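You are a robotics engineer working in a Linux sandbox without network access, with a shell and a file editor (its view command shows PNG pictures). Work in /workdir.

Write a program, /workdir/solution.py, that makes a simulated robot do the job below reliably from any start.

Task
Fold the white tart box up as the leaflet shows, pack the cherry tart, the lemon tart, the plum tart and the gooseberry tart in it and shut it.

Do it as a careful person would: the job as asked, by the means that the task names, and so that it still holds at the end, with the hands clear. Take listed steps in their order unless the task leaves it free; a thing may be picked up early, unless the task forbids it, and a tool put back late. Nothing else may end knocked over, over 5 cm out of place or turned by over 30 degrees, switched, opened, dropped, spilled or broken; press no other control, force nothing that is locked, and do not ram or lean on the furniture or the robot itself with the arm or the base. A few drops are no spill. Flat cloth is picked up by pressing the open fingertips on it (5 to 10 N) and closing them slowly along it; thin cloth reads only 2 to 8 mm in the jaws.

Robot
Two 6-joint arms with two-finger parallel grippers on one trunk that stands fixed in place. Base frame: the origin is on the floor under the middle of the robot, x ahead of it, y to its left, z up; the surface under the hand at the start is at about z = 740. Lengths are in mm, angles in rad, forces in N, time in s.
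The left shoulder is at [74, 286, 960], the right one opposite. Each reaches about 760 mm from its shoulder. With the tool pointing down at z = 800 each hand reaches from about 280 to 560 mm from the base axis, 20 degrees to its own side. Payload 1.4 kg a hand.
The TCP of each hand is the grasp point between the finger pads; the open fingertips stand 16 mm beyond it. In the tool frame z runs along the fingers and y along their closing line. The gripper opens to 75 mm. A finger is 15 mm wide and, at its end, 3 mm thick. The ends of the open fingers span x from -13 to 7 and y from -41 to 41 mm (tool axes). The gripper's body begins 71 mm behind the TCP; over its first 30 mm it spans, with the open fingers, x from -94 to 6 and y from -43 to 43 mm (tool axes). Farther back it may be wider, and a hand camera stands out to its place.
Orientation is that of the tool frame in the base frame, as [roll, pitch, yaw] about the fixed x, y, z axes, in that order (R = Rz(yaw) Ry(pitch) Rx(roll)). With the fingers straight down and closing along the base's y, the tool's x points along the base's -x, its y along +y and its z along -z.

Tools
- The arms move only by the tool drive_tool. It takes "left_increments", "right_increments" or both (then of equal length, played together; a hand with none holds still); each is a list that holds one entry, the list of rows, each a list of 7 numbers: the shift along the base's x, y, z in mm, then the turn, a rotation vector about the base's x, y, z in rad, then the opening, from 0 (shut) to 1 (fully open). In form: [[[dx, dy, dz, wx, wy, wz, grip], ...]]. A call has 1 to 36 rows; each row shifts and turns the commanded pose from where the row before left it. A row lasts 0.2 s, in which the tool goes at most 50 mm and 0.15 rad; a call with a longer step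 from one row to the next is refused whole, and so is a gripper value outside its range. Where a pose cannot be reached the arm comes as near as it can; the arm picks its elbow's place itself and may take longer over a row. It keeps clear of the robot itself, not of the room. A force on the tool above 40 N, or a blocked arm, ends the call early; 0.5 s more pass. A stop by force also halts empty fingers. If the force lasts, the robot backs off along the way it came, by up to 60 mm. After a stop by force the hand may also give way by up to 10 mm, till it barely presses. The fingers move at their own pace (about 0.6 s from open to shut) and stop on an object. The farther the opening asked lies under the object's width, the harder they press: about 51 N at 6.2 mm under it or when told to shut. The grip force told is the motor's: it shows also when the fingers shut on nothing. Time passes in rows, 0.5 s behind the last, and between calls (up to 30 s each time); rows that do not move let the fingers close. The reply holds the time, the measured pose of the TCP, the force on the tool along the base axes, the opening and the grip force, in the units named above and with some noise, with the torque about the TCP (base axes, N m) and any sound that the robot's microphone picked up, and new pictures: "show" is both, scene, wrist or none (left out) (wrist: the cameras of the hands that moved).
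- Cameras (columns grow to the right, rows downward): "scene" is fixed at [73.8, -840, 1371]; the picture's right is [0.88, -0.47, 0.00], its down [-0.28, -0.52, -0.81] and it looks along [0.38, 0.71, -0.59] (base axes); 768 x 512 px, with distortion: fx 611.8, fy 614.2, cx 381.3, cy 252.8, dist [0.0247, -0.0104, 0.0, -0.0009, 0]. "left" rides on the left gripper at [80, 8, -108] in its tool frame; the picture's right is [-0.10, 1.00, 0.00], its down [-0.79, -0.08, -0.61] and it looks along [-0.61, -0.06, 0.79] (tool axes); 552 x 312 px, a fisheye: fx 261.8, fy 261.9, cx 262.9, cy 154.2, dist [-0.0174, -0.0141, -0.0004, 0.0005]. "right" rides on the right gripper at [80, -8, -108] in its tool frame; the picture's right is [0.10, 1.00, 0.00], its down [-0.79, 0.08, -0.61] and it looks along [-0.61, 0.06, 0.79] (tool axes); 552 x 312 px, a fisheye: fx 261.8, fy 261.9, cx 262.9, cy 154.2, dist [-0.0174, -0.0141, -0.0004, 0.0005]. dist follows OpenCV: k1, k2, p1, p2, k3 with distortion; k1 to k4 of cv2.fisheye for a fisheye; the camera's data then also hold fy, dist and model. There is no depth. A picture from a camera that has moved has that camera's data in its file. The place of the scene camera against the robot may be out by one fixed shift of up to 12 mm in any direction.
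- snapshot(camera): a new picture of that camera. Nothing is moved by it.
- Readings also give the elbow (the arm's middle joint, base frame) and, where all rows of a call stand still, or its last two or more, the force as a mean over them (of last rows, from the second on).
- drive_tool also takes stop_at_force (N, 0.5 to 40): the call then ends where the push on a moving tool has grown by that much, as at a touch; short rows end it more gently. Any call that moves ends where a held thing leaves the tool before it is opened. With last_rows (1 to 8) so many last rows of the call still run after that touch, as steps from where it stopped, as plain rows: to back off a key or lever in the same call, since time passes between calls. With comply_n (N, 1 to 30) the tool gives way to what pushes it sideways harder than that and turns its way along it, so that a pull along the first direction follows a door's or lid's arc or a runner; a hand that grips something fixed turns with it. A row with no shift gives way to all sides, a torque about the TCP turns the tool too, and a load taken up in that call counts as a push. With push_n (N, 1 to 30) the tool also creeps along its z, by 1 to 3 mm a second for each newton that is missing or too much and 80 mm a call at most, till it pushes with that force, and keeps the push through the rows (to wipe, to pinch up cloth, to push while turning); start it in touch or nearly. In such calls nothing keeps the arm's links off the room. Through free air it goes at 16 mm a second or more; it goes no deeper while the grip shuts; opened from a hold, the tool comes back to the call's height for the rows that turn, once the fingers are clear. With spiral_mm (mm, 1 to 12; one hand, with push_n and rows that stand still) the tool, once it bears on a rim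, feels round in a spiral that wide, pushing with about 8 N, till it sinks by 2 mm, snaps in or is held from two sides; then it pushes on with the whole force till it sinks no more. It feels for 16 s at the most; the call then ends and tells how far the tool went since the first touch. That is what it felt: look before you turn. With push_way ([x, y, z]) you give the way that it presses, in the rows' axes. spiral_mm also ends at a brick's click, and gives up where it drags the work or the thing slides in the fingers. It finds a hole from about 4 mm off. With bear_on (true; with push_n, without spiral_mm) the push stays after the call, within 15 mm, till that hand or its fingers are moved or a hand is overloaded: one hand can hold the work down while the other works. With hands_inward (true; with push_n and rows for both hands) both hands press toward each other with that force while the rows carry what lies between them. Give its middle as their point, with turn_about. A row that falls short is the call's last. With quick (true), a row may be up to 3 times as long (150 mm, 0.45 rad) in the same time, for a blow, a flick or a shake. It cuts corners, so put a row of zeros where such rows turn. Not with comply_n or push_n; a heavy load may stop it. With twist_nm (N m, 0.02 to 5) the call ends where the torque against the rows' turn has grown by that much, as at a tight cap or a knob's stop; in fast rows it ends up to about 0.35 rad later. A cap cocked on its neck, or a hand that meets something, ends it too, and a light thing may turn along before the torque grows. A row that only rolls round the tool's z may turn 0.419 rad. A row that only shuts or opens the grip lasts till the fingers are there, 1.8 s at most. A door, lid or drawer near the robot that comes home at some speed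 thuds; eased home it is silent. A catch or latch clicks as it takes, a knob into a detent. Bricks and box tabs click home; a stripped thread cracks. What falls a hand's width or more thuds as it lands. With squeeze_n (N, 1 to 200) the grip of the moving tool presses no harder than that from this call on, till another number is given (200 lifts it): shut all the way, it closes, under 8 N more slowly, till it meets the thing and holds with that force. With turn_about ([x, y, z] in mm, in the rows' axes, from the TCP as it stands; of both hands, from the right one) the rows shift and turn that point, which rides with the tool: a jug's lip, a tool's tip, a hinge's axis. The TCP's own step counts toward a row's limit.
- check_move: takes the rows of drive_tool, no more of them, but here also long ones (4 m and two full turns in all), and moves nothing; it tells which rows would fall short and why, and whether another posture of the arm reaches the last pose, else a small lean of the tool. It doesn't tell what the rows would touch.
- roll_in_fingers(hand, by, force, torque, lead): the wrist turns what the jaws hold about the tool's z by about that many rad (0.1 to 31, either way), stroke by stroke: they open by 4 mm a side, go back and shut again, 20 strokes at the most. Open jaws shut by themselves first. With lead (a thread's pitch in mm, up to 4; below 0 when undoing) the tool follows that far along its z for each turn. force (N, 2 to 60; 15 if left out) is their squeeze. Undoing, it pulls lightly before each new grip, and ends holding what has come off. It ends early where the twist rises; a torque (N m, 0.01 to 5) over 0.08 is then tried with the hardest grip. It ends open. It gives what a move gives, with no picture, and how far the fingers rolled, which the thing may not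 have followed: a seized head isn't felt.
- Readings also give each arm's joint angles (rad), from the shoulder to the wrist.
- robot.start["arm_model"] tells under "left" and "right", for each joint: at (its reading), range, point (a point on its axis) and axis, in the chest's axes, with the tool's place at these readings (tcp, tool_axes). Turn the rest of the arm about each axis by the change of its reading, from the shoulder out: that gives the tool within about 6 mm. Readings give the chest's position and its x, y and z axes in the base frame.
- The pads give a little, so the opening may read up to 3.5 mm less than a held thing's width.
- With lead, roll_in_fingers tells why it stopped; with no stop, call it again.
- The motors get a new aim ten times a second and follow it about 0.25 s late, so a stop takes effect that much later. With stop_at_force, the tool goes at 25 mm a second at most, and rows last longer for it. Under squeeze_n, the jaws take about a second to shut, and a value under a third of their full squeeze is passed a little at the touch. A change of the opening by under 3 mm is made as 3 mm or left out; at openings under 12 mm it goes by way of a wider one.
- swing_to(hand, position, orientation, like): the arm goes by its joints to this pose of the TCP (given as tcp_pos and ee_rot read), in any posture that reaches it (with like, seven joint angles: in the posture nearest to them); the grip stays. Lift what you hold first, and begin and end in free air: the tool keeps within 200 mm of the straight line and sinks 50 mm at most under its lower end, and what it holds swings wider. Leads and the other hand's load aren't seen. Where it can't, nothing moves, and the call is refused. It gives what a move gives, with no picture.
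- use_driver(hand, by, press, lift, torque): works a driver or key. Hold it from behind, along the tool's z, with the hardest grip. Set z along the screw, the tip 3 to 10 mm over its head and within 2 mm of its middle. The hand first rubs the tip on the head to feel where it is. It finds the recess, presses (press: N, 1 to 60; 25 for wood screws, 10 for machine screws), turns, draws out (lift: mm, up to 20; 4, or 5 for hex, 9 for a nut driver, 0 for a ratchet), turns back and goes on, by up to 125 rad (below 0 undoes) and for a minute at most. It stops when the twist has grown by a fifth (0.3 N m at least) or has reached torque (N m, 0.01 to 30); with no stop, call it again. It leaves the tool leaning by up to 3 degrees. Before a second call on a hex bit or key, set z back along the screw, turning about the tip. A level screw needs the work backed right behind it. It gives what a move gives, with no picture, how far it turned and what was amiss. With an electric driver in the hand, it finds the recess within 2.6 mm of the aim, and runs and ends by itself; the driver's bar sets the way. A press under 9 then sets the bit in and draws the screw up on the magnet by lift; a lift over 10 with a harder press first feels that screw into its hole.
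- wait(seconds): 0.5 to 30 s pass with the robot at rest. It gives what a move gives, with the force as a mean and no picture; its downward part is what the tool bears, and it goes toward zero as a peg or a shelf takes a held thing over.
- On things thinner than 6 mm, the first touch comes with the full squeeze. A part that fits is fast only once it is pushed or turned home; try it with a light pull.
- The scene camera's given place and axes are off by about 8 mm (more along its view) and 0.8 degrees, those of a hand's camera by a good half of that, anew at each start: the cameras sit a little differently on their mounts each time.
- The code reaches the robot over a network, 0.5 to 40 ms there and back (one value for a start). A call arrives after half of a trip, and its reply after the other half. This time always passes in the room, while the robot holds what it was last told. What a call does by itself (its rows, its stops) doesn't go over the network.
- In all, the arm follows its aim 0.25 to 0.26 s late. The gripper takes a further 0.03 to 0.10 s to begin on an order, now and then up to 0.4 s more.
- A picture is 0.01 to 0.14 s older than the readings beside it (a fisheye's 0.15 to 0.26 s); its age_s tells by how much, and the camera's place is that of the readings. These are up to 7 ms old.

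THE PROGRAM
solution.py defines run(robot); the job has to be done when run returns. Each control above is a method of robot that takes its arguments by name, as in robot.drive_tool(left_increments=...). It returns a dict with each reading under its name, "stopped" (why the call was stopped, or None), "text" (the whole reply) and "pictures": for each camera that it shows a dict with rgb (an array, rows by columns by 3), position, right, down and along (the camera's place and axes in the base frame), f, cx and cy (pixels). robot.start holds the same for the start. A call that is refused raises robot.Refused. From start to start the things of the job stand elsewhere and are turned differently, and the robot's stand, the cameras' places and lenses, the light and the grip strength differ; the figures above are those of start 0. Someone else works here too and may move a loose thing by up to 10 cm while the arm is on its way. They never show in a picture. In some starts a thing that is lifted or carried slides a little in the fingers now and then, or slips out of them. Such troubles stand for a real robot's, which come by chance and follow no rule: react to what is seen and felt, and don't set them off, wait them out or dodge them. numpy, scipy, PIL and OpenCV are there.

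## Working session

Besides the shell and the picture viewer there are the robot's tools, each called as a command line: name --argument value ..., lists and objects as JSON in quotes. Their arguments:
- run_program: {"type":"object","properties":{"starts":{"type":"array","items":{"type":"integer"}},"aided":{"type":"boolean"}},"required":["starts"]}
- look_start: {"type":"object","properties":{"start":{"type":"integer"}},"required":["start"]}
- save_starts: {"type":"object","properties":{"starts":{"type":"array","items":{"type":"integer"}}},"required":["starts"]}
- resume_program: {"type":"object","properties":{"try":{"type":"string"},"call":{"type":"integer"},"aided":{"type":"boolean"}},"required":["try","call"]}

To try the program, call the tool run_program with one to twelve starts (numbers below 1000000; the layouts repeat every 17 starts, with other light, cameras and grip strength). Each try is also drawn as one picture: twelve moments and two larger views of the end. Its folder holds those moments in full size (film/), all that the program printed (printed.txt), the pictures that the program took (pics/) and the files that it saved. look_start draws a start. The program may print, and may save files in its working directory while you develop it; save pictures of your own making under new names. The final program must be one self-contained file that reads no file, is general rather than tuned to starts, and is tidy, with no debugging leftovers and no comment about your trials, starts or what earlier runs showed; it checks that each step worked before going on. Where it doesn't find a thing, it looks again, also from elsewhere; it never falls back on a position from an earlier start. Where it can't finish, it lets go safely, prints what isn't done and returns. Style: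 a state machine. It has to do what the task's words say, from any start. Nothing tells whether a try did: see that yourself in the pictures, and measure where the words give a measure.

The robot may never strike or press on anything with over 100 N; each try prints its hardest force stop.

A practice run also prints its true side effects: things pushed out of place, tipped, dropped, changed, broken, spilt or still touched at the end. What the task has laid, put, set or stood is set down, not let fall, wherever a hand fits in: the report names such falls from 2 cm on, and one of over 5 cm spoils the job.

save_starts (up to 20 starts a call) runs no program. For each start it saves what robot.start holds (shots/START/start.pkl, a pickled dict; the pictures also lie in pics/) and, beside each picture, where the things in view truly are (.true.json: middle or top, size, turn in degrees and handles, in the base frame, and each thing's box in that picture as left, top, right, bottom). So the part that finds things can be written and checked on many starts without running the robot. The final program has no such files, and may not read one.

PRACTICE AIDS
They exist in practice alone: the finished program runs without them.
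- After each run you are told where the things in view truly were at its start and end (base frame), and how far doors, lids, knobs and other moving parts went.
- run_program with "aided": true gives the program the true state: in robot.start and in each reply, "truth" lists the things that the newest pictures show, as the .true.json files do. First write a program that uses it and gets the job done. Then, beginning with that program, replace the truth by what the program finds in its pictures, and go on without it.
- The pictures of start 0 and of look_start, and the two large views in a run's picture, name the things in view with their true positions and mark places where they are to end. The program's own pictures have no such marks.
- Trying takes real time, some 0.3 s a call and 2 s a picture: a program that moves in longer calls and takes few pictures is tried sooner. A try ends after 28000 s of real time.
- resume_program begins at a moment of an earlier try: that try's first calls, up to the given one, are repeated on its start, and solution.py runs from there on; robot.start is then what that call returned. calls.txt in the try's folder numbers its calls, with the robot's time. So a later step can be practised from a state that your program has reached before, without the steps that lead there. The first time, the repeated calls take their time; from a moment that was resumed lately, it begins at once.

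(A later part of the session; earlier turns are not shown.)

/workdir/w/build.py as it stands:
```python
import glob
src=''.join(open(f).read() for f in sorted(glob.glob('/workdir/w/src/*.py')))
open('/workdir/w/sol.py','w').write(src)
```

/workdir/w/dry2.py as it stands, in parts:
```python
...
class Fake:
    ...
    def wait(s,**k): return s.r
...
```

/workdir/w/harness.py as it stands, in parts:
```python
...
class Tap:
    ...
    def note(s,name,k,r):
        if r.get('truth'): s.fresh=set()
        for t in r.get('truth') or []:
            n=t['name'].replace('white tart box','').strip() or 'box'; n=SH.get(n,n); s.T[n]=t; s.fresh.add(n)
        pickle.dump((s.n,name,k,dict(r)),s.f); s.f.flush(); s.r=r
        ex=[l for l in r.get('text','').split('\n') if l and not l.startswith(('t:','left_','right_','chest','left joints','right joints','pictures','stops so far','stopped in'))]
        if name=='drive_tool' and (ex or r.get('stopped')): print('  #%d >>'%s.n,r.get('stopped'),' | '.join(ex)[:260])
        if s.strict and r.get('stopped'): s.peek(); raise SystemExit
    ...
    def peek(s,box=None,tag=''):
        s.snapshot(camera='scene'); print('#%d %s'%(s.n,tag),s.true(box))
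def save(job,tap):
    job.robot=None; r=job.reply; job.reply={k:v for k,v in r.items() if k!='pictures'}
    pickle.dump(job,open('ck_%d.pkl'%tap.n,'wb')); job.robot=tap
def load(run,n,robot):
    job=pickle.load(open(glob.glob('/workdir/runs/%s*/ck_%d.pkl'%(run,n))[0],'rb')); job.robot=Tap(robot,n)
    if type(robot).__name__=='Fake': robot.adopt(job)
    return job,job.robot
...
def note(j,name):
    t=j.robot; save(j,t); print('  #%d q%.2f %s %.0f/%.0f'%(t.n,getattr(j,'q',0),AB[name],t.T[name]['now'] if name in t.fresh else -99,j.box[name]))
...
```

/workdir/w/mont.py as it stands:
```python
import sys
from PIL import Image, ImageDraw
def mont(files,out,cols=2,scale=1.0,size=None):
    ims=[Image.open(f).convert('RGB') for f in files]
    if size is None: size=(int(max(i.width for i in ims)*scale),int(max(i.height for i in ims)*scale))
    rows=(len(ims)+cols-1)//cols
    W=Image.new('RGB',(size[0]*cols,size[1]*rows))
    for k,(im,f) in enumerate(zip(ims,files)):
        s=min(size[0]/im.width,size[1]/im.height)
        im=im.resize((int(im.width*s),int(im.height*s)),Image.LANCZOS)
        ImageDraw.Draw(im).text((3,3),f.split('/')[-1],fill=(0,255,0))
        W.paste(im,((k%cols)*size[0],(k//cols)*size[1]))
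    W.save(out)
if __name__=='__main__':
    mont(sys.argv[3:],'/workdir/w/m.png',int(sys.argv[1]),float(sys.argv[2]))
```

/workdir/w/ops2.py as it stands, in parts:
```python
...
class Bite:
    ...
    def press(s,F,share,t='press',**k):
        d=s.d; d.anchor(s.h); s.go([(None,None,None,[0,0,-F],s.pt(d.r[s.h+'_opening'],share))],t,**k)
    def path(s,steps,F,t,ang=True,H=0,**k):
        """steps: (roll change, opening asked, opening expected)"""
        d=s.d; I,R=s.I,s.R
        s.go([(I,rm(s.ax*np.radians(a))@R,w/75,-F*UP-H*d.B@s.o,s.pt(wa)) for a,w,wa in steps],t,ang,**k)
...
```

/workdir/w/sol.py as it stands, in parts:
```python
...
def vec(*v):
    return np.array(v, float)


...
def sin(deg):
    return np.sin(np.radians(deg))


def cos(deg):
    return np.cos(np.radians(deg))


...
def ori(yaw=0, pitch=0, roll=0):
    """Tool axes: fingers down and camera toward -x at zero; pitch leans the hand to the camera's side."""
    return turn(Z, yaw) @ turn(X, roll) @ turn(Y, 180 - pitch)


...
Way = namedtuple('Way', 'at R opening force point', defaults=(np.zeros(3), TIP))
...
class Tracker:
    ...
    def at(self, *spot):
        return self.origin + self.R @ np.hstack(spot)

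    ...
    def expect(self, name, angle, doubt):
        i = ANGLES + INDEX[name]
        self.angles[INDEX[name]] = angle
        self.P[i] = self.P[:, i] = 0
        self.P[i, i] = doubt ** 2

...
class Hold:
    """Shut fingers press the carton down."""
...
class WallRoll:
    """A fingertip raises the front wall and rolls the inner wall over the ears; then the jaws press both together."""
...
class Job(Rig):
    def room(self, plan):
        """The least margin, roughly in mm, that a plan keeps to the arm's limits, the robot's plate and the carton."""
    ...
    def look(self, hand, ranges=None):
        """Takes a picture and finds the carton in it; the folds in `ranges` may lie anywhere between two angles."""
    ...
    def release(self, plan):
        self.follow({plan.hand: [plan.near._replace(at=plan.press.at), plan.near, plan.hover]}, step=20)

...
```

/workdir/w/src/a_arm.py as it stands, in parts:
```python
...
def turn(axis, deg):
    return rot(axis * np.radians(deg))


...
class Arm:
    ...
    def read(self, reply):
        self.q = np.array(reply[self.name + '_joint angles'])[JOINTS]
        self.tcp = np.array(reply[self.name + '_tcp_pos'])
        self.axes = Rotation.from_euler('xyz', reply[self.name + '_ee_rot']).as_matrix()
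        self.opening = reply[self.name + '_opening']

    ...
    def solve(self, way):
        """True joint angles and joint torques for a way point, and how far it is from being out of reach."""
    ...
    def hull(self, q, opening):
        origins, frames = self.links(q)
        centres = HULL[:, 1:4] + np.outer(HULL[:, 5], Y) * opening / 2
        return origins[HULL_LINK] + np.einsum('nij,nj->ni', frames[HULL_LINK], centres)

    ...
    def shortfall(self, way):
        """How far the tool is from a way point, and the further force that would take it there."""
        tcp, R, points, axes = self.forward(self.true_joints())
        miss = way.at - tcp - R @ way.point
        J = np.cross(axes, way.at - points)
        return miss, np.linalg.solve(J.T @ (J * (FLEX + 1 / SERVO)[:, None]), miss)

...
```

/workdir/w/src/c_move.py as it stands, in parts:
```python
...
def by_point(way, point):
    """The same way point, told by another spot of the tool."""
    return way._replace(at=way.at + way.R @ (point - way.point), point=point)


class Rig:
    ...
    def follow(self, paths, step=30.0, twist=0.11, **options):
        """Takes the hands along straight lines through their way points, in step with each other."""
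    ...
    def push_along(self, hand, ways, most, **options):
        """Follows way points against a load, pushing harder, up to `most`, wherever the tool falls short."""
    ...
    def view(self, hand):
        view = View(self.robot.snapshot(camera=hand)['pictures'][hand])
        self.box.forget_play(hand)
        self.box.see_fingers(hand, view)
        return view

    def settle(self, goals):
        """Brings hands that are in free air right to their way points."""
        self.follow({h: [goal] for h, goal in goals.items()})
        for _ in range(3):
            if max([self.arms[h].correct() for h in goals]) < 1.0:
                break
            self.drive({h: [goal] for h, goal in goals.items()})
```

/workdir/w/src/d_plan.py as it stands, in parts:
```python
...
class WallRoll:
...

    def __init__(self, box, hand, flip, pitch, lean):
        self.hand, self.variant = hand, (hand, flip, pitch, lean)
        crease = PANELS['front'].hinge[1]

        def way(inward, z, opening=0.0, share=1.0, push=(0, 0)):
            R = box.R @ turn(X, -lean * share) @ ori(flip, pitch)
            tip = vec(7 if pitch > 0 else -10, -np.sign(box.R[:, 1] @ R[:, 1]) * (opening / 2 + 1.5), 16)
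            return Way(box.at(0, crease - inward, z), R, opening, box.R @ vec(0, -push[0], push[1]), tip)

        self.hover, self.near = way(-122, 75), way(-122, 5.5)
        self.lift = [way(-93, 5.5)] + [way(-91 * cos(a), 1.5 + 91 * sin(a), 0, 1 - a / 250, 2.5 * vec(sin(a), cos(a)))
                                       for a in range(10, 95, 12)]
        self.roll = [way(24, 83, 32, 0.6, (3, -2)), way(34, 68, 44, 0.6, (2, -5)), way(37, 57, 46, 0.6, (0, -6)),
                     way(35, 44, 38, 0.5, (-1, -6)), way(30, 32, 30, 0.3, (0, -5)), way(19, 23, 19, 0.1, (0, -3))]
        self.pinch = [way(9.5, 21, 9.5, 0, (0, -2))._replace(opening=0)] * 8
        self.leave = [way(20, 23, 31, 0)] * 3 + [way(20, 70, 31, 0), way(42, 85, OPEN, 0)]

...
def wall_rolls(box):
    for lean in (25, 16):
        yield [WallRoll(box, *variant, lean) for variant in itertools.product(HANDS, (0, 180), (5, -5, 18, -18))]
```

resume_program --try "059_start14" --call 440 --aided true

```text
start 14: the program ran to its end; ended at 922 s after 31 calls; force stops 0; side effects: gk carton is still touched; gk carton front is still touched; gk carton inner is still touched; picture: runs/060_start14/film.png
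truly, at the start (base frame, mm): white tart box middle [415.0, 49.0, 741.0], turned 170.0 degrees; cherry tart middle [439.0, 442.0, 750.0], turned 147.0 degrees; white tart box inside top [414.0, 47.0, 743.0], turned 170.0 degrees; lemon tart middle [543.0, 374.0, 750.0], turned -117.0 degrees; plum tart middle [332.0, -359.0, 750.0], turned -134.0 degrees; gooseberry tart middle [640.0, -308.0, 750.0], turned 64.0 degrees; white tart box right front ear middle [330.0, 179.0, 741.0], turned to -0.0 degrees (shut 90.0, open 0.0); white tart box wall top middle [440.0, 187.0, 741.0], turned to -0.0 degrees (shut 90.0, open 0.0); white tart box front wall middle [435.0, 159.0, 741.0], turned to -0.0 degrees (shut 90.0, open 0.0); white tart box inner wall middle [445.0, 215.0, 741.0], turned to -0.0 degrees (shut 90.0, open 0.0); white tart box right lid wing middle [279.0, -153.0, 741.0], turned to 0.0 degrees (shut 90.0, open 0.0); white tart box right side middle [309.0, 68.0, 741.0], turned to -0.0 degrees (shut 90.0, open 0.0); white tart box right back ear middle [289.0, -42.0, 741.0], turned to 0.0 degrees (shut 90.0, open 0.0); white tart box lid middle [375.0, -167.0, 741.0], turned to 0.0 degrees (shut 90.0, open 0.0); white tart box back wall middle [394.0, -62.0, 741.0], turned to -0.0 degrees (shut 90.0, open 0.0); white tart box lid flap middle [356.0, -268.0, 741.0], turned to 0.0 degrees (shut 90.0, open 0.0)
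truly, at the end (base frame, mm): white tart box middle [388.0, 57.0, 741.0], turned 167.0 degrees; white tart box inside top [388.0, 56.0, 743.0], turned 167.0 degrees; lemon tart middle [543.0, 374.0, 750.0], turned -117.0 degrees; plum tart middle [332.0, -359.0, 750.0], turned -134.0 degrees; gooseberry tart middle [640.0, -308.0, 750.0], turned 64.0 degrees; white tart box wall top middle [406.0, 138.0, 794.0], turned to 56.0 degrees (shut 90.0, open 0.0); white tart box inner wall middle [406.0, 135.0, 771.0], turned to 122.4 degrees (shut 90.0, open 0.0); white tart box front wall middle [407.0, 142.0, 767.0], turned to 90.6 degrees (shut 90.0, open 0.0); white tart box right front ear middle [354.0, 150.0, 768.0], turned to 90.0 degrees (shut 90.0, open 0.0); white tart box right back ear middle [317.0, -12.0, 768.0], turned to 90.0 degrees (shut 90.0, open 0.0); white tart box left back ear middle [423.0, -36.0, 768.0], turned to 90.3 degrees (shut 90.0, open 0.0); white tart box back wall middle [363.0, -52.0, 742.0], turned to 0.0 degrees (shut 90.0, open 0.0); white tart box right side middle [308.0, 76.0, 767.0], turned to 87.5 degrees (shut 90.0, open 0.0); white tart box left side middle [469.0, 39.0, 767.0], turned to 87.5 degrees (shut 90.0, open 0.0); white tart box lid middle [340.0, -157.0, 742.0], turned to -0.0 degrees (shut 90.0, open 0.0); white tart box right lid wing middle [245.0, -138.0, 742.0], turned to 0.0 degrees (shut 90.0, open 0.0)
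truly, parts that move: white tart box right front ear turns from 90 (shut) to 0 (open) degrees: -0 at the start, -0 to 96.5 on the way, 90 at the end; white tart box wall top turns from 90 (shut) to 0 (open) degrees: -0 at the start, -0 to 56 on the way, 56 at the end; white tart box front wall turns from 90 (shut) to 0 (open) degrees: -0 at the start, -0 to 91.6 on the way, 90.6 at the end; white tart box inner wall turns from 90 (shut) to 0 (open) degrees: -0 at the start, -0 to 122.7 on the way, 122.4 at the end; white tart box right lid wing turns from 90 (shut) to 0 (open) degrees: 0 at the start, 0 to 0 on the way, 0 at the end; white tart box right side turns from 90 (shut) to 0 (open) degrees: -0 at the start, -0 to 87.5 on the way, 87.5 at the end; white tart box right back ear turns from 90 (shut) to 0 (open) degrees: 0 at the start, 0 to 90 on the way, 90 at the end; white tart box lid turns from 90 (shut) to 0 (open) degrees: 0 at the start, 0 to 0 on the way, -0 at the end
[-1.8  4.6 -1.5] [-0.1 -0.7 -2.3] w32 g0 #449  [388, 55] y-13 fr=91 ri=14 in=37 NS=77 NFE=93
[-0.8 -2.7 -0.7] [-0.3  1.  -5.1] w44 g1 #451  [388, 55] y-13 fr=92 ri=18 in=55 NS=77 NFE=96
[-0.7 -2.9 -2.6] [  1.1  -0.1 -11.1] w44 g1 #455  [388, 55] y-13 fr=91 ri=12 in=81 NS=79 NFE=95
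[-2.6  0.9 -4.1] [  2.8  -1.9 -15.6] w38 g1 #459  [388, 55] y-13 fr=91 ri=13 in=100 NS=81 NFE=92
[-2.9  1.5 -7.9] [  3.3  -2.8 -15.4] w31 g6 #463  [388, 55] y-13 fr=90 ri=17 in=111 NS=83 NFE=90
[ -3.1   2.2 -10.5] [  3.7  -2.2 -15.4] w21 g19 #467  [388, 55] y-13 fr=90 ri=32 in=117 NS=86 NFE=90
[ 3.1 -1.1  5.6] w9 g26 #469  [388, 55] y-13 fr=91 ri=56 in=123 NS=87 NFE=90
```

```bash
cd /workdir; ls runs/060_start14/pics | tail -6 | tr '\n' ' '; python w/mont.py 2 1.3 $(ls runs/060_start14/pics/*left.png | tail -1) $(ls runs/060_start14/pics/*right.png | tail -1)
cat > solution.py <<'E'
import sys; sys.path.insert(0,'/workdir/w')
from harness import *
def run(robot):
    j,tap=load('060',469,robot); Tap.strict=False; box=j.box; Tap.mute=('NBE','FBE','FS','FFE')
    plan=WallRoll(box,'left', 0, 18, 25); hand='left'; w=plan.pinch[0]; a=j.arms[hand]
    def st(tag): print(tag,box.R.T@a.shortfall(w)[0],'w%.1f g%.0f'%(a.opening,j.reply[hand+'_grip_force']),end=' '); tap.peek()
    tap.wait(seconds=25); st('wait')
    for sq in (45,):
        j.follow({hand:[w._replace(force=a.force)]*6},squeeze_n=sq); st('sq')
        j.follow({hand:[w._replace(force=-22*Z)]},squeeze_n=sq); st('down')
    for k in range(2):
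        j.follow({hand:[w._replace(force=0*Z,opening=12)]*3+[w._replace(force=0*Z,at=w.at+12*Z,opening=12)]*3}); st('up')
        j.follow({hand:[w._replace(force=0*Z,at=w.at+12*Z)]*6},squeeze_n=12); st('pinch')
        j.follow({hand:[w._replace(force=-8*Z)]*3},squeeze_n=12); st('down')
E
```

```text
528_scene.json 528_scene.png 529_left.json 529_left.png 530_right.json 530_right.png 
```

View /workdir/w/m.png

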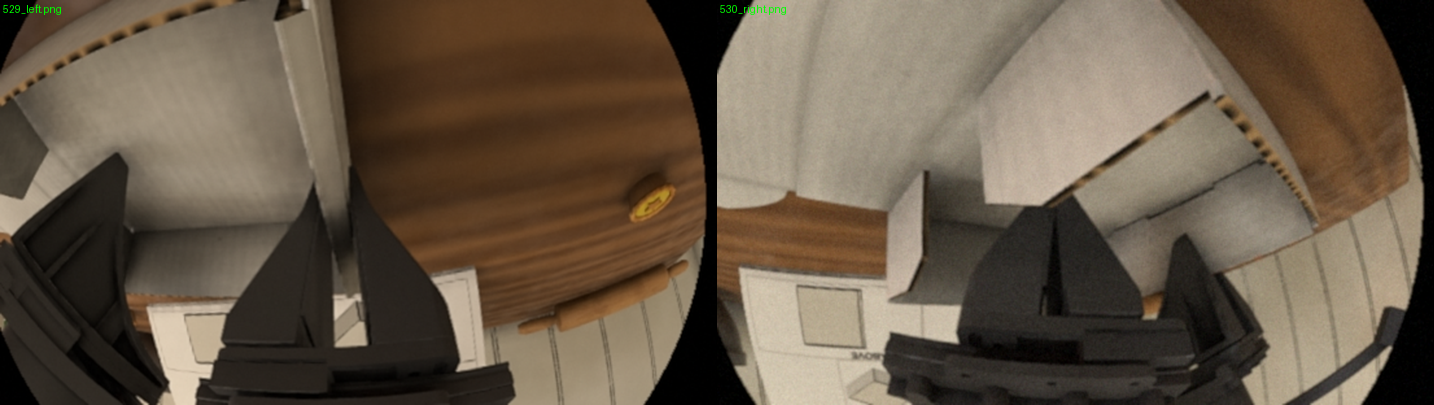

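resume_program --try "060_start14" --call 469 --aided true

```text
start 14: the program ran to its end; ended at 965 s after 18 calls; force stops 0; side effects: gk carton is still touched; gk carton front is still touched; gk carton inner is still touched; picture: runs/061_start14/film.png
truly, at the start (base frame, mm): white tart box middle [415.0, 49.0, 741.0], turned 170.0 degrees; cherry tart middle [439.0, 442.0, 750.0], turned 147.0 degrees; white tart box inside top [414.0, 47.0, 743.0], turned 170.0 degrees; lemon tart middle [543.0, 374.0, 750.0], turned -117.0 degrees; plum tart middle [332.0, -359.0, 750.0], turned -134.0 degrees; gooseberry tart middle [640.0, -308.0, 750.0], turned 64.0 degrees; white tart box right front ear middle [330.0, 179.0, 741.0], turned to -0.0 degrees (shut 90.0, open 0.0); white tart box wall top middle [440.0, 187.0, 741.0], turned to -0.0 degrees (shut 90.0, open 0.0); white tart box front wall middle [435.0, 159.0, 741.0], turned to -0.0 degrees (shut 90.0, open 0.0); white tart box inner wall middle [445.0, 215.0, 741.0], turned to -0.0 degrees (shut 90.0, open 0.0); white tart box right lid wing middle [279.0, -153.0, 741.0], turned to 0.0 degrees (shut 90.0, open 0.0); white tart box right side middle [309.0, 68.0, 741.0], turned to -0.0 degrees (shut 90.0, open 0.0); white tart box right back ear middle [289.0, -42.0, 741.0], turned to 0.0 degrees (shut 90.0, open 0.0); white tart box lid middle [375.0, -167.0, 741.0], turned to 0.0 degrees (shut 90.0, open 0.0); white tart box back wall middle [394.0, -62.0, 741.0], turned to -0.0 degrees (shut 90.0, open 0.0); white tart box lid flap middle [356.0, -268.0, 741.0], turned to 0.0 degrees (shut 90.0, open 0.0)
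truly, at the end (base frame, mm): white tart box middle [389.0, 57.0, 741.0], turned 167.0 degrees; cherry tart middle [439.0, 442.0, 750.0], turned 147.0 degrees; white tart box inside top [388.0, 56.0, 743.0], turned 167.0 degrees; lemon tart middle [543.0, 374.0, 750.0], turned -117.0 degrees; plum tart middle [332.0, -359.0, 750.0], turned -134.0 degrees; gooseberry tart middle [640.0, -308.0, 750.0], turned 64.0 degrees; white tart box inner wall middle [407.0, 136.0, 771.0], turned to 120.2 degrees (shut 90.0, open 0.0); white tart box front wall middle [408.0, 142.0, 767.0], turned to 90.5 degrees (shut 90.0, open 0.0); white tart box wall top middle [407.0, 138.0, 794.0], turned to 59.2 degrees (shut 90.0, open 0.0); white tart box right front ear middle [356.0, 150.0, 768.0], turned to 90.0 degrees (shut 90.0, open 0.0); white tart box right back ear middle [318.0, -12.0, 768.0], turned to 90.0 degrees (shut 90.0, open 0.0); white tart box left front ear middle [459.0, 127.0, 768.0], turned to 90.0 degrees (shut 90.0, open 0.0); white tart box left back ear middle [423.0, -36.0, 768.0], turned to 90.3 degrees (shut 90.0, open 0.0); white tart box back wall middle [364.0, -52.0, 741.0], turned to 0.0 degrees (shut 90.0, open 0.0); white tart box right side middle [308.0, 76.0, 767.0], turned to 87.9 degrees (shut 90.0, open 0.0); white tart box left side middle [469.0, 39.0, 767.0], turned to 87.9 degrees (shut 90.0, open 0.0)
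truly, parts that move: white tart box right front ear turns from 90 (shut) to 0 (open) degrees: -0 at the start, -0 to 96.5 on the way, 90 at the end; white tart box wall top turns from 90 (shut) to 0 (open) degrees: -0 at the start, -0 to 60.2 on the way, 59.2 at the end; white tart box front wall turns from 90 (shut) to 0 (open) degrees: -0 at the start, -0 to 91.6 on the way, 90.5 at the end; white tart box inner wall turns from 90 (shut) to 0 (open) degrees: -0 at the start, -0 to 122.7 on the way, 120.2 at the end; white tart box right lid wing turns from 90 (shut) to 0 (open) degrees: 0 at the start, 0 to 0 on the way, 0 at the end; white tart box right side turns from 90 (shut) to 0 (open) degrees: -0 at the start, -0 to 87.9 on the way, 87.9 at the end; white tart box right back ear turns from 90 (shut) to 0 (open) degrees: 0 at the start, 0 to 90 on the way, 90 at the end; white tart box lid turns from 90 (shut) to 0 (open) degrees: 0 at the start, 0 to 0 on the way, -0 at the end
wait [-3.1  1.1 -5.6] w8.6 g26 #471  [388, 55] y-13 fr=90 ri=60 in=119 NS=88 NFE=90
sq [-3.5  1.3 -4.8] w8.1 g58 #473  [388, 55] y-13 fr=90 ri=60 in=119 NS=88 NFE=90
down [-4.2  0.5 -5.2] w8.1 g58 #475  [389, 55] y-13 fr=90 ri=60 in=119 NS=88 NFE=90
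up [10.5 -0.3 -3.2] w10.1 g6 #477  [389, 55] y-13 fr=90 ri=56 in=121 NS=88 NFE=90
pinch [10.3 -0.8 -3.2] w8.6 g24 #479  [389, 55] y-13 fr=90 ri=58 in=121 NS=88 NFE=90
down [ 9.8 -0.3 -2.6] w8.6 g24 #481  [389, 55] y-13 fr=90 ri=59 in=120 NS=88 NFE=90
up [12.2 -0.1 -1.1] w12.2 g2 #483  [389, 55] y-13 fr=90 ri=55 in=120 NS=88 NFE=90
pinch [12.4 -0.9 -1.4] w8.3 g26 #485  [389, 55] y-13 fr=90 ri=58 in=121 NS=88 NFE=90
down [10.8 -0.6 -1.3] w8.6 g27 #487  [389, 55] y-13 fr=90 ri=59 in=120 NS=88 NFE=90
```

```bash
cd /workdir; cat >> w/src/d_plan.py <<'E'


class RimPress:
    """Shut fingers, set across the front wall, press its top down so that the tabs go into their slots."""
    touched = ('front', 'rim', 'inner', 'near front ear', 'far front ear')

    def __init__(self, box, hand, u, yaw, pitch, roll):
        self.hand, self.variant = hand, (hand, u, yaw, pitch, roll)
        R = box.R @ turn(X, pitch) @ turn(Y, roll) @ ori(yaw)
        way = lambda lift, press=0, back=0: Way(box.at(u, 84 - back, 57 + lift), R, 0, -press * Z, vec(-3, 0, 16))
        self.hover, self.near, self.press = way(25, back=60), way(12), way(-2, 26)

    def ways(self):
        return [self.hover, self.near, self.press]


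def rim_presses(box, hand):
    return [RimPress(box, hand, *variant) for variant in itertools.product(
        (-62, -40, 40, 62), (-120, -90, -60, 60, 90, 120), (0, 15, 28), (0, -15, -30, 15))]
E
cat > w/t13.py <<'E'
import sys; sys.path.insert(0,'/workdir/w')
from dry2 import *
j,tap=load('060',469,Fake(14)); b=j.box
for n,a in (('front',90),('rim',60),('inner',120),('near side',88),('far side',88)): b.expect(n,a,2)
P=[(j.room(p),p) for p in rim_presses(b,'right')]; P=[x for x in P if x[0]>0]
for u in (0,-45,45):
  for flip,pitch in itertools.product((0,180),(5,-5,18,-18)):
    plan=WallRoll(b,'left',flip,pitch,25); w=plan.pinch[0]; w=w._replace(at=w.at+u*b.R[:,0]); q,_,room=j.arms['left'].solve(w); H=j.arms['left'].hull(q,9)[None]
    if room>0: print(u,flip,pitch,sorted(((round(min(r,gap(p.hulls,H))),p.variant[1:]) for r,p in P),reverse=True)[:3])
E
python w/t13.py
```

```text
0 0 5 [(-3, (-62, 120, 28, -30)), (-3, (-62, 120, 15, -30)), (-8, (-40, -60, 28, 15))]
0 0 -5 [(-5, (-62, 120, 28, -30)), (-6, (-62, 120, 15, -30)), (-7, (-62, 90, 28, -30))]
0 0 18 [(-7, (-62, 90, 15, -30)), (-12, (62, -60, 15, 0)), (-12, (-62, 120, 28, -30))]
0 0 -18 [(7, (-62, 120, 15, -30)), (7, (-62, 90, 15, -30)), (5, (-40, 120, 15, -30))]
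-45 0 5 [(-13, (-62, 120, 28, -15)), (-13, (-62, 120, 15, -15)), (-14, (-62, 60, 28, -30))]
-45 0 -5 [(-9, (-62, 60, 28, -30)), (-16, (-40, 120, 28, -15)), (-16, (-40, 60, 28, -30))]
-45 0 18 [(-3, (62, 60, 28, 0)), (-3, (62, -60, 28, 15)), (-3, (40, 120, 28, 15))]
-45 0 -18 [(3, (-62, 120, 15, -30)), (-11, (-62, 60, 28, -15)), (-12, (-40, 120, 28, -30))]
45 0 5 [(9, (-62, 90, 15, -30)), (7, (-62, 120, 15, -30)), (6, (-62, 120, 28, -15))]
45 0 -5 [(9, (-62, 90, 15, -30)), (7, (-62, 120, 15, -30)), (6, (-62, 120, 28, -15))]
45 0 18 [(-4, (-62, 120, 28, -30)), (-8, (-40, 90, 15, -30)), (-8, (-40, -60, 28, 15))]
```

```bash
cd /workdir; cat > solution.py <<'E'
import sys; sys.path.insert(0,'/workdir/w')
from harness import *
def run(robot):
    j,tap=load('060',469,robot); Tap.strict=False; box=j.box; Tap.mute=('NBE','FBE','FS','FFE')
    hand='left'; a=j.arms[hand]
    def way(u,z,pitch,w,f=0,point=vec(-13,0,16)):
        return by_point(Way(box.at(u,85,z),box.R@ori(0,pitch),w,-f*Z,vec(-13,0,16)),point)
    def st(tag,w): print(tag,box.R.T@a.shortfall(w)[0],'room %.0f w%.1f g%.0f'%(a.solve(w)[2],a.opening,j.reply[hand+'_grip_force']),j.reply[hand+'_force'],end=' '); tap.peek()
    w=way(8,30,18,13); j.follow({hand:[w]*3},step=8); st('open',w)
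    w=way(-45,34,-10,13); j.follow({hand:[w]},step=8); st('slide',w)
    w=way(-45,30,-28,12); j.settle({hand:w}); st('pitch',w)
    P=vec(-94,0,-71)
    for z,f in ((22,0),(16,2),(14,10),(14,20),(14,30)):
        w=way(-45,z,-28,9,f,P); j.follow({hand:[w]},step=8,squeeze_n=10); st('press %d %d'%(z,f),w)
    j.view('right'); j.view('left')
E
python w/dry2.py 2>&1 | cut -c1-120 | tail -9
```

```text
open [-0.8  0.4 -3. ] room 52 w13.0 g0 [-0.9, 0.0, -0.2] #471  [415, 47] y-10
slide [ 0.9 -0.2  2.2] room 52 w13.0 g0 [-0.9, 0.0, -0.2] #473  [415, 47] y-10
pitch [ 1.2 -0.2  2.1] room 29 w12.0 g0 [-0.9, 0.0, -0.2] #475  [415, 47] y-10
press 22 0 [ 2.7 -1.1  6.8] room 32 w9.0 g0 [-0.9, 0.0, -0.2] #477  [415, 47] y-10
press 16 2 [ 4.9 -1.5 12.5] room 37 w9.0 g0 [-0.9, 0.0, -0.2] #479  [415, 47] y-10
press 14 10 [13.9 -3.1 35.1] room 40 w9.0 g0 [-0.9, 0.0, -0.2] #481  [415, 47] y-10
press 14 20 [26.8 -5.5 62.6] room 28 w9.0 g0 [-0.9, 0.0, -0.2] #483  [415, 47] y-10
press 14 30 [41.5 -8.2 89.2] room 16 w9.0 g0 [-0.9, 0.0, -0.2] #485  [415, 47] y-10
14 dry done 8 calls 34 rows 0 s
```

resume_program --try "060_start14" --call 469 --aided true

```text
start 14: the program ran to its end; ended at 936 s after 18 calls; force stops 0; side effects: gk carton is still touched; gk carton front is still touched; gk carton inner is still touched; gk carton left side is still touched; picture: runs/062_start14/film.png
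truly, at the start (base frame, mm): white tart box middle [415.0, 49.0, 741.0], turned 170.0 degrees; cherry tart middle [439.0, 442.0, 750.0], turned 147.0 degrees; white tart box inside top [414.0, 47.0, 743.0], turned 170.0 degrees; lemon tart middle [543.0, 374.0, 750.0], turned -117.0 degrees; plum tart middle [332.0, -359.0, 750.0], turned -134.0 degrees; gooseberry tart middle [640.0, -308.0, 750.0], turned 64.0 degrees; white tart box right front ear middle [330.0, 179.0, 741.0], turned to -0.0 degrees (shut 90.0, open 0.0); white tart box wall top middle [440.0, 187.0, 741.0], turned to -0.0 degrees (shut 90.0, open 0.0); white tart box front wall middle [435.0, 159.0, 741.0], turned to -0.0 degrees (shut 90.0, open 0.0); white tart box inner wall middle [445.0, 215.0, 741.0], turned to -0.0 degrees (shut 90.0, open 0.0); white tart box right lid wing middle [279.0, -153.0, 741.0], turned to 0.0 degrees (shut 90.0, open 0.0); white tart box right side middle [309.0, 68.0, 741.0], turned to -0.0 degrees (shut 90.0, open 0.0); white tart box right back ear middle [289.0, -42.0, 741.0], turned to 0.0 degrees (shut 90.0, open 0.0); white tart box lid middle [375.0, -167.0, 741.0], turned to 0.0 degrees (shut 90.0, open 0.0); white tart box back wall middle [394.0, -62.0, 741.0], turned to -0.0 degrees (shut 90.0, open 0.0); white tart box lid flap middle [356.0, -268.0, 741.0], turned to 0.0 degrees (shut 90.0, open 0.0)
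truly, at the end (base frame, mm): white tart box middle [376.0, 62.0, 742.0], turned 169.0 degrees; cherry tart middle [439.0, 442.0, 750.0], turned 147.0 degrees; white tart box inside top [375.0, 61.0, 743.0], turned 169.0 degrees; lemon tart middle [543.0, 374.0, 750.0], turned -117.0 degrees; plum tart middle [332.0, -359.0, 750.0], turned -134.0 degrees; gooseberry tart middle [640.0, -308.0, 750.0], turned 64.0 degrees; white tart box wall top middle [392.0, 144.0, 795.0], turned to 52.2 degrees (shut 90.0, open 0.0); white tart box inner wall middle [391.0, 139.0, 772.0], turned to 121.5 degrees (shut 90.0, open 0.0); white tart box front wall middle [392.0, 147.0, 767.0], turned to 90.5 degrees (shut 90.0, open 0.0); white tart box right front ear middle [339.0, 154.0, 768.0], turned to 89.9 degrees (shut 90.0, open 0.0); white tart box left back ear middle [413.0, -30.0, 768.0], turned to 90.3 degrees (shut 90.0, open 0.0); white tart box back wall middle [354.0, -48.0, 742.0], turned to 0.0 degrees (shut 90.0, open 0.0); white tart box right back ear middle [307.0, -9.0, 768.0], turned to 90.0 degrees (shut 90.0, open 0.0); white tart box left side middle [457.0, 46.0, 767.0], turned to 87.6 degrees (shut 90.0, open 0.0); white tart box right side middle [295.0, 78.0, 768.0], turned to 87.7 degrees (shut 90.0, open 0.0); white tart box lid middle [333.0, -153.0, 742.0], turned to -0.0 degrees (shut 90.0, open 0.0)
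truly, parts that move: white tart box right front ear turns from 90 (shut) to 0 (open) degrees: -0 at the start, -0 to 90 on the way, 89.9 at the end; white tart box wall top turns from 90 (shut) to 0 (open) degrees: -0 at the start, -0 to 55.6 on the way, 52.2 at the end; white tart box front wall turns from 90 (shut) to 0 (open) degrees: -0 at the start, -0 to 90.6 on the way, 90.5 at the end; white tart box inner wall turns from 90 (shut) to 0 (open) degrees: -0 at the start, -0 to 122.6 on the way, 121.5 at the end; white tart box right lid wing turns from 90 (shut) to 0 (open) degrees: 0 at the start, 0 to 0 on the way, 0 at the end; white tart box right side turns from 90 (shut) to 0 (open) degrees: -0 at the start, -0 to 87.7 on the way, 87.7 at the end; white tart box right back ear turns from 90 (shut) to 0 (open) degrees: 0 at the start, 0 to 90 on the way, 90 at the end; white tart box lid turns from 90 (shut) to 0 (open) degrees: 0 at the start, 0 to 0 on the way, -0 at the end
open [-10.    2.1   2.6] room 52 w13.0 g3 [1.4, -1.6, -3.0] #471  [388, 56] y-13 fr=90 ri=52 in=121 NS=88 NFE=90
slide [-41.1   1.8  -0.8] room 52 w13.3 g4 [2.3, -0.6, 0.3] #473  [387, 56] y-12 fr=90 ri=46 in=121 NS=88 NFE=90
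  #474 >> stopped in row 3 (left hand): the held thing left the tool; the commanded pose is now the measured one 
pitch [-25.7   1.9  -0.1] room 29 w13.0 g5 [0.2, -0.8, -0.4] #475  [387, 56] y-12 fr=90 ri=46 in=122 NS=87 NFE=90
press 22 0 [ -8.4  -0.3 -10.2] room 32 w12.0 g5 [0.8, 0.1, 4.5] #477  [376, 60] y-11 fr=90 ri=51 in=122 NS=88 NFE=90
press 16 2 [ -7.7  -0.1 -15.4] room 37 w11.2 g8 [-0.7, 1.7, 9.7] #479  [376, 60] y-11 fr=90 ri=52 in=122 NS=88 NFE=90
press 14 10 [ -7.9  -0.1 -17.3] room 40 w11.2 g7 [1.8, 0.6, 19.3] #481  [376, 60] y-11 fr=90 ri=52 in=122 NS=88 NFE=90
press 14 20 [ -7.   -0.3 -15.8] room 28 w11.2 g7 [0.7, 0.4, 26.4] #483  [376, 60] y-11 fr=90 ri=52 in=122 NS=88 NFE=90
  #484 >> stopped in row 4 (left hand): the arm was blocked; the commanded pose is now the measured one 
press 14 30 [ -7.9  -0.9 -18.1] room 16 w11.2 g8 [0.8, -0.3, 3.6] #485  [376, 60] y-11 fr=90 ri=52 in=122 NS=88 NFE=90
```

```bash
cd /workdir; python - <<'E'
import glob
from PIL import Image
g=lambda c:sorted(glob.glob('runs/062_start14/pics/*%s.png'%c))[-1]
a=Image.open(g('scene')).crop((180,60,480,330)).resize((750,675),Image.LANCZOS); b=Image.open(g('right')).crop((200,0,552,312)).resize((762,675),Image.LANCZOS)
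W=Image.new('RGB',(1512,675)); W.paste(a,(0,0)); W.paste(b,(750,0)); W.save('w/m.png')
E
```

```text
(no output)
```

View /workdir/w/m.png

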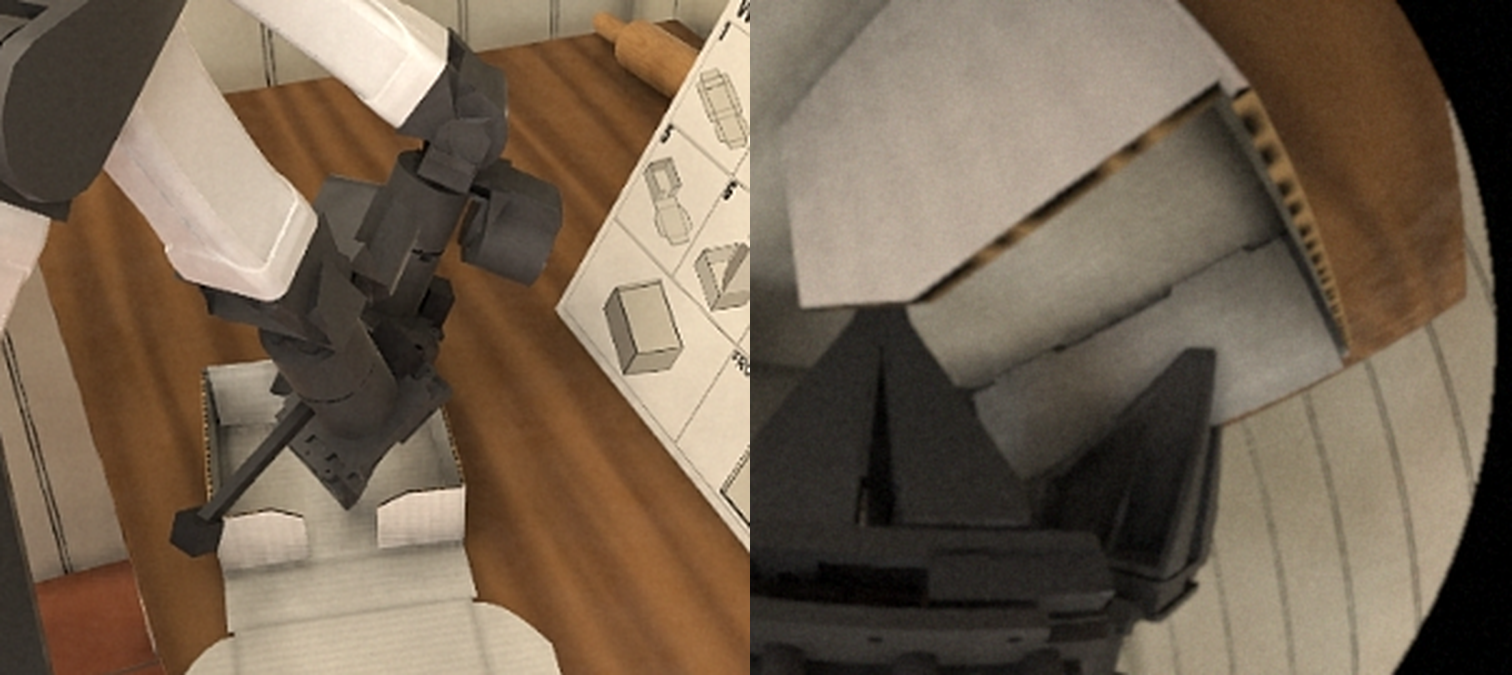

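```bash
cd /workdir; python - <<'E'
p='w/src/d_plan.py'; s=open(p).read()
a=s.index("        self.lift = [way(-93"); b=s.index("        self.pinch = ")
s=s[:a]+'''        self.lift = [way(-93, 5.5)] + [way(-r * cos(a), 1.5 + r * sin(a), 0, 1 - a / 250, 260 / r * vec(sin(a), cos(a)))
                                       for a, r in zip(range(10, 95, 12), (91, 87, 81, 76, 72, 70, 69, 69))]
        self.roll = [way(9, 69, 15, 0.6, (4, -4)), way(15, 63, 22, 0.6, (4, -8)), way(19, 56, 25, 0.6, (2, -11)),
                     way(19, 47, 20, 0.6, (0, -12)), way(18, 37, 17, 0.4, (0, -10)), way(15, 27, 14, 0.1, (0, -8))]
'''+s[b:]
open(p,'w').write(s)
E
cat > solution.py <<'E'
import sys; sys.path.insert(0,'/workdir/w')
from harness import *
def run(robot):
    j,tap=load('059',440,robot); Tap.strict=False; box=j.box; Tap.mute=('NBE','FBE','FS','FFE')
    plan=WallRoll(box,'left', 0, 18, 25); hand='left'
    j.follow({hand:[plan.hover,plan.near._replace(at=plan.near.at+15*Z)]}); j.settle({hand:plan.near})
    j.follow({hand:plan.lift[:5]},step=8,squeeze_n=28)
    j.push_along(hand,plan.lift[5::3]+plan.roll,20)
    for part in (plan.pinch,):
        j.follow({hand:[w._replace(force=-5*Z) for w in part]},step=8,squeeze_n=28); a=j.arms[hand]
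        print(box.R.T@a.shortfall(part[-1])[0],'w%.0f g%.0f'%(a.opening,j.reply[hand+'_grip_force']),end=' '); tap.peek()
    save(j,tap); tap.wait(seconds=20); tap.peek()
E
python w/dry2.py 2>&1 | cut -c1-120 | tail -1
```

```text
14 dry done 23 calls 64 rows 0 s
```

resume_program --try "059_start14" --call 440 --aided true

```text
start 14: the program ran to its end; ended at 944 s after 33 calls; force stops 1, the hardest at 43 N; side effects: gk carton is still touched; gk carton inner is still touched; picture: runs/063_start14/film.png
truly, at the start (base frame, mm): white tart box middle [415.0, 49.0, 741.0], turned 170.0 degrees; cherry tart middle [439.0, 442.0, 750.0], turned 147.0 degrees; white tart box inside top [414.0, 47.0, 743.0], turned 170.0 degrees; lemon tart middle [543.0, 374.0, 750.0], turned -117.0 degrees; plum tart middle [332.0, -359.0, 750.0], turned -134.0 degrees; gooseberry tart middle [640.0, -308.0, 750.0], turned 64.0 degrees; white tart box right front ear middle [330.0, 179.0, 741.0], turned to -0.0 degrees (shut 90.0, open 0.0); white tart box wall top middle [440.0, 187.0, 741.0], turned to -0.0 degrees (shut 90.0, open 0.0); white tart box front wall middle [435.0, 159.0, 741.0], turned to -0.0 degrees (shut 90.0, open 0.0); white tart box inner wall middle [445.0, 215.0, 741.0], turned to -0.0 degrees (shut 90.0, open 0.0); white tart box right lid wing middle [279.0, -153.0, 741.0], turned to 0.0 degrees (shut 90.0, open 0.0); white tart box right side middle [309.0, 68.0, 741.0], turned to -0.0 degrees (shut 90.0, open 0.0); white tart box right back ear middle [289.0, -42.0, 741.0], turned to 0.0 degrees (shut 90.0, open 0.0); white tart box lid middle [375.0, -167.0, 741.0], turned to 0.0 degrees (shut 90.0, open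 0.0); white tart box back wall middle [394.0, -62.0, 741.0], turned to -0.0 degrees (shut 90.0, open 0.0); white tart box lid flap middle [356.0, -268.0, 741.0], turned to 0.0 degrees (shut 90.0, open 0.0)
truly, at the end (base frame, mm): white tart box middle [389.0, 57.0, 741.0], turned 167.0 degrees; cherry tart middle [439.0, 442.0, 750.0], turned 147.0 degrees; lemon tart middle [543.0, 374.0, 750.0], turned -117.0 degrees; plum tart middle [332.0, -359.0, 750.0], turned -134.0 degrees; gooseberry tart middle [640.0, -308.0, 750.0], turned 64.0 degrees; white tart box wall top middle [406.0, 133.0, 794.0], turned to 57.9 degrees (shut 90.0, open 0.0); white tart box inner wall middle [400.0, 105.0, 798.0], turned to 18.3 degrees (shut 90.0, open 0.0); white tart box front wall middle [407.0, 139.0, 767.0], turned to 96.7 degrees (shut 90.0, open 0.0); white tart box right back ear middle [313.0, -11.0, 772.0], turned to 90.0 degrees (shut 90.0, open 0.0); white tart box back wall middle [364.0, -52.0, 741.0], turned to 0.0 degrees (shut 90.0, open 0.0); white tart box right front ear middle [339.0, 133.0, 771.0], turned to 132.8 degrees (shut 90.0, open 0.0); white tart box left back ear middle [428.0, -37.0, 772.0], turned to 90.3 degrees (shut 90.0, open 0.0); white tart box left front ear middle [467.0, 104.0, 771.0], turned to 133.0 degrees (shut 90.0, open 0.0); white tart box right side middle [304.0, 76.0, 767.0], turned to 77.9 degrees (shut 90.0, open 0.0); white tart box left side middle [474.0, 38.0, 767.0], turned to 77.8 degrees (shut 90.0, open 0.0); white tart box lid middle [340.0, -157.0, 742.0], turned to -0.0 degrees (shut 90.0, open 0.0)
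truly, parts that move: white tart box right front ear turns from 90 (shut) to 0 (open) degrees: -0 at the start, -0 to 132.8 on the way, 132.8 at the end; white tart box wall top turns from 90 (shut) to 0 (open) degrees: -0 at the start, -0 to 57.9 on the way, 57.9 at the end; white tart box front wall turns from 90 (shut) to 0 (open) degrees: -0 at the start, -0 to 97.8 on the way, 96.7 at the end; white tart box inner wall turns from 90 (shut) to 0 (open) degrees: -0 at the start, -0 to 46.4 on the way, 18.3 at the end; white tart box right lid wing turns from 90 (shut) to 0 (open) degrees: 0 at the start, 0 to 0 on the way, 0 at the end; white tart box right side turns from 90 (shut) to 0 (open) degrees: -0 at the start, -0 to 77.9 on the way, 77.9 at the end; white tart box right back ear turns from 90 (shut) to 0 (open) degrees: 0 at the start, 0 to 90 on the way, 90 at the end; white tart box lid turns from 90 (shut) to 0 (open) degrees: 0 at the start, 0 to 0 on the way, -0 at the end
[-4.3  1.4 -6.1] [ 0.9 -3.8 -3.2] w0 g41 #450  [388, 55] y-13 fr=40 ri=18 in=46 NS=77 NFE=89
[1.6 1.8 3.7] [-0.7 -3.  -2.4] w0 g41 #454  [388, 55] y-13 fr=92 ri=9 in=26 NS=77 NFE=99
[ 1.4 -0.6  1.9] [-1.  -2.6 -4.7] w15 g0 #456  [388, 55] y-13 fr=93 ri=11 in=26 NS=77 NFE=105
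[ 1.9 -1.6 -1.5] [-1.1 -2.6 -8.2] w22 g0 #458  [388, 55] y-13 fr=95 ri=17 in=36 NS=77 NFE=116
[ 1.3 -0.9 -4.7] [ -0.6  -1.1 -12.2] w25 g1 #460  [388, 55] y-13 fr=97 ri=32 in=42 NS=76 NFE=129
[ 2.8 -0.1 -9.2] [  2.1  -1.5 -19.8] w20 g2 #464  [388, 55] y-13 fr=98 ri=44 in=29 NS=74 NFE=128
[  3.5   1.9 -17.9] [  3.8  -2.7 -19.4] w17 g1 #468  [388, 55] y-13 fr=98 ri=49 in=22 NS=75 NFE=130
  #469 >> stopped in row 2 (left hand): the force on the tool passed its limit at 43 N (the readings are from after the stop); the commanded pose is now the measured one 
[  3.5  12.2 -32.6] w0 g42 #471  [388, 55] y-13 fr=97 ri=51 in=22 NS=76 NFE=129
#473  [389, 55] y-13 fr=97 ri=58 in=18 NS=78 NFE=133
```

```bash
cd /workdir; python - <<'E'
p='w/src/d_plan.py'; s=open(p).read()
a=s.index("        self.lift = [way(-93"); b=s.index("        self.pinch = ")
s=s[:a]+'''        self.lift = [way(-93, 5.5)] + [way(-91 * cos(a), 1.5 + 91 * sin(a), 0, 1 - a / 250, 2.5 * vec(sin(a), cos(a)))
                                       for a in range(10, 95, 12)]
        self.roll = [way(23, 83, 32, 0.6, (1, -3)), way(33, 68, 43, 0.6, (0, -5)), way(37, 57, 46, 0.6, (0, -10)),
                     way(35, 46, 38, 0.5, (0, -14)), way(30, 37, 30, 0.3, (0, -14)), way(19, 32, 19, 0.1, (0, -10))]
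'''+s[b:]
s=s.replace("def __init__(self, box, hand, flip, pitch, lean):\n        self.hand, self.variant = hand, (hand, flip, pitch, lean)","def __init__(self, box, hand, u, flip, pitch, lean):\n        self.hand, self.variant = hand, (hand, u, flip, pitch, lean)")
s=s.replace("box.at(0, crease - inward, z)","box.at(u, crease - inward, z)")
s=s.replace("way(9.5, 21, 9.5, 0, (0, -2))","way(9.5, 28, 9.5, 0, (0, -2))")
s=s.replace("itertools.product(HANDS, (0, 180), (5, -5, 18, -18))]","itertools.product(HANDS, (42,), (0, 180), (5, -5, 18, -18))]")
s=s.replace("(-62, -40, 40, 62), (-120, -90, -60, 60, 90, 120), (0, 15, 28), (0, -15, -30, 15))]","(-70, -55), (-60, 50, 70, 90, 110, 130), (0, 10, 20), (-15, -25, -35, -42))]")
open(p,'w').write(s)
E
cat > w/t13.py <<'E'
import sys; sys.path.insert(0,'/workdir/w')
from dry2 import *
j,tap=load('060',469,Fake(14)); b=j.box
for n,a in (('front',90),('rim',60),('inner',120),('near side',88),('far side',88)): b.expect(n,a,2)
for pose in (None,(380,40,0),(380,0,0),(400,100,0),(380,40,15),(380,150,-15),(410,-40,10)):
  if pose: b.origin=vec(*pose[:2],740); b.R=turn(Z,pose[2])
  P=[(j.room(p),p) for p in rim_presses(b,'right')]; P=[x for x in P if x[0]>0]; out=[]
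  for u,pitch in itertools.product((42,),(14,5,-5,-14)):
    plan=WallRoll(b,'left',u,0,pitch,25); w=plan.pinch[0]; q,_,room=j.arms['left'].solve(w); H=j.arms['left'].hull(q,9)[None]
    out.append((pitch,round(j.room(plan)),sorted(((round(min(r,gap(p.hulls,H))),p.variant[1:]) for r,p in P),reverse=True)[:1]))
  print(pose,len(P),*out)
E
python w/t13.py
```

```text
None 81 (14, 35, [(7, (-70, 70, 10, -42))]) (5, 31, [(10, (-70, 110, 10, -25))]) (-5, 30, [(11, (-70, 90, 10, -25))]) (-14, -61, [(13, (-70, 110, 10, -15))])
(380, 40, 0) 95 (14, 35, [(6, (-70, 70, 0, -42))]) (5, 31, [(12, (-70, 90, 10, -25))]) (-5, 30, [(13, (-70, 90, 0, -25))]) (-14, 23, [(15, (-70, 110, 0, -15))])
(380, 0, 0) 93 (14, 35, [(4, (-70, 90, 20, -35))]) (5, 31, [(13, (-70, 90, 10, -25))]) (-5, 30, [(14, (-70, 90, 10, -25))]) (-14, 12, [(15, (-55, 130, 0, -15))])
(400, 100, 0) 74 (14, 35, [(5, (-70, 70, 10, -42))]) (5, 31, [(9, (-70, 90, 10, -25))]) (-5, 30, [(9, (-70, 90, 10, -25))]) (-14, 22, [(11, (-70, 110, 10, -15))])
(380, 40, 15) 74 (14, 35, [(3, (-70, -60, 0, -35))]) (5, 31, [(12, (-70, 90, 10, -25))]) (-5, 30, [(12, (-70, 90, 10, -25))]) (-14, 23, [(15, (-55, 110, 0, -15))])
(380, 150, -15) 0 (14, 35, []) (5, 31, []) (-5, -4, []) (-14, -86, [])
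(410, -40, 10) 113 (14, 33, [(10, (-70, 70, 0, -42))]) (5, 31, [(13, (-70, 90, 10, -25))]) (-5, 30, [(14, (-70, 90, 10, -25))]) (-14, -28, [(16, (-55, 130, 0, -15))])
```

```bash
cd /workdir; cat > solution.py <<'E'
import sys; sys.path.insert(0,'/workdir/w')
from harness import *
def run(robot):
    j,tap=load('059',440,robot); Tap.strict=False; box=j.box; Tap.mute=('NBE','FBE','FS','FFE')
    plan=WallRoll(box,'left',42, 0, 5, 25); hand='left'
    j.follow({hand:[plan.hover]}); j.look(hand); plan=WallRoll(box,*plan.variant)
    j.follow({hand:[plan.hover,plan.near._replace(at=plan.near.at+15*Z)]}); j.settle({hand:plan.near})
    j.follow({hand:plan.lift},step=8,squeeze_n=28)
    j.push_along(hand,plan.roll,18)
    j.follow({hand:plan.pinch},step=8,squeeze_n=28); tap.peek()
    j.follow({hand:[w._replace(opening=10,force=0*Z) for w in plan.pinch[:3]]}); print(j.reply['left_opening'],j.reply['left_grip_force']); tap.peek()
    for n,a in (('front',90),('rim',58),('inner',121),('near side',88),('far side',88)): box.expect(n,a,2)
    hold=Hold(box,'right', -30, 35, 20, 15, 17); j.release(hold)
    p=RimPress(box,'right',-70,90,10,-25)
    j.follow({'right':[p.hover,p.near._replace(at=p.near.at+10*Z)]}); j.look('right'); j.note('rim')
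    p=RimPress(box,*p.variant); j.settle({'right':p.near})
    for f in (4,12,19,26):
        w=p.press._replace(force=-f*Z); j.follow({'right':[w]},step=6); print(f,box.R.T@j.arms['right'].shortfall(w)[0],j.reply['right_force'],end=' '); tap.peek()
    save(j,tap)
E
python w/dry2.py 2>&1 | cut -c1-150 | tail -8
```

```text
#468  [415, 47] y-10
  !call 22 {'gap': 7} [[451.0, 128.0, 779.0], [323.0, 153.0, 829.0]]
  #470 q0.63 ri -0/58
4 [ 8.  11.3 25.7] [0.1, -1.1, -0.6] #473  [415, 47] y-10
12 [22.3 31.5 60.1] [0.1, -1.1, -0.6] #475  [415, 47] y-10
19 [35.4 51.3 87.9] [0.1, -1.1, -0.6] #477  [415, 47] y-10
26 [ 48.9  72.8 113.2] [0.1, -1.1, -0.6] #479  [415, 47] y-10
14 dry done 27 calls 110 rows 0 s
```

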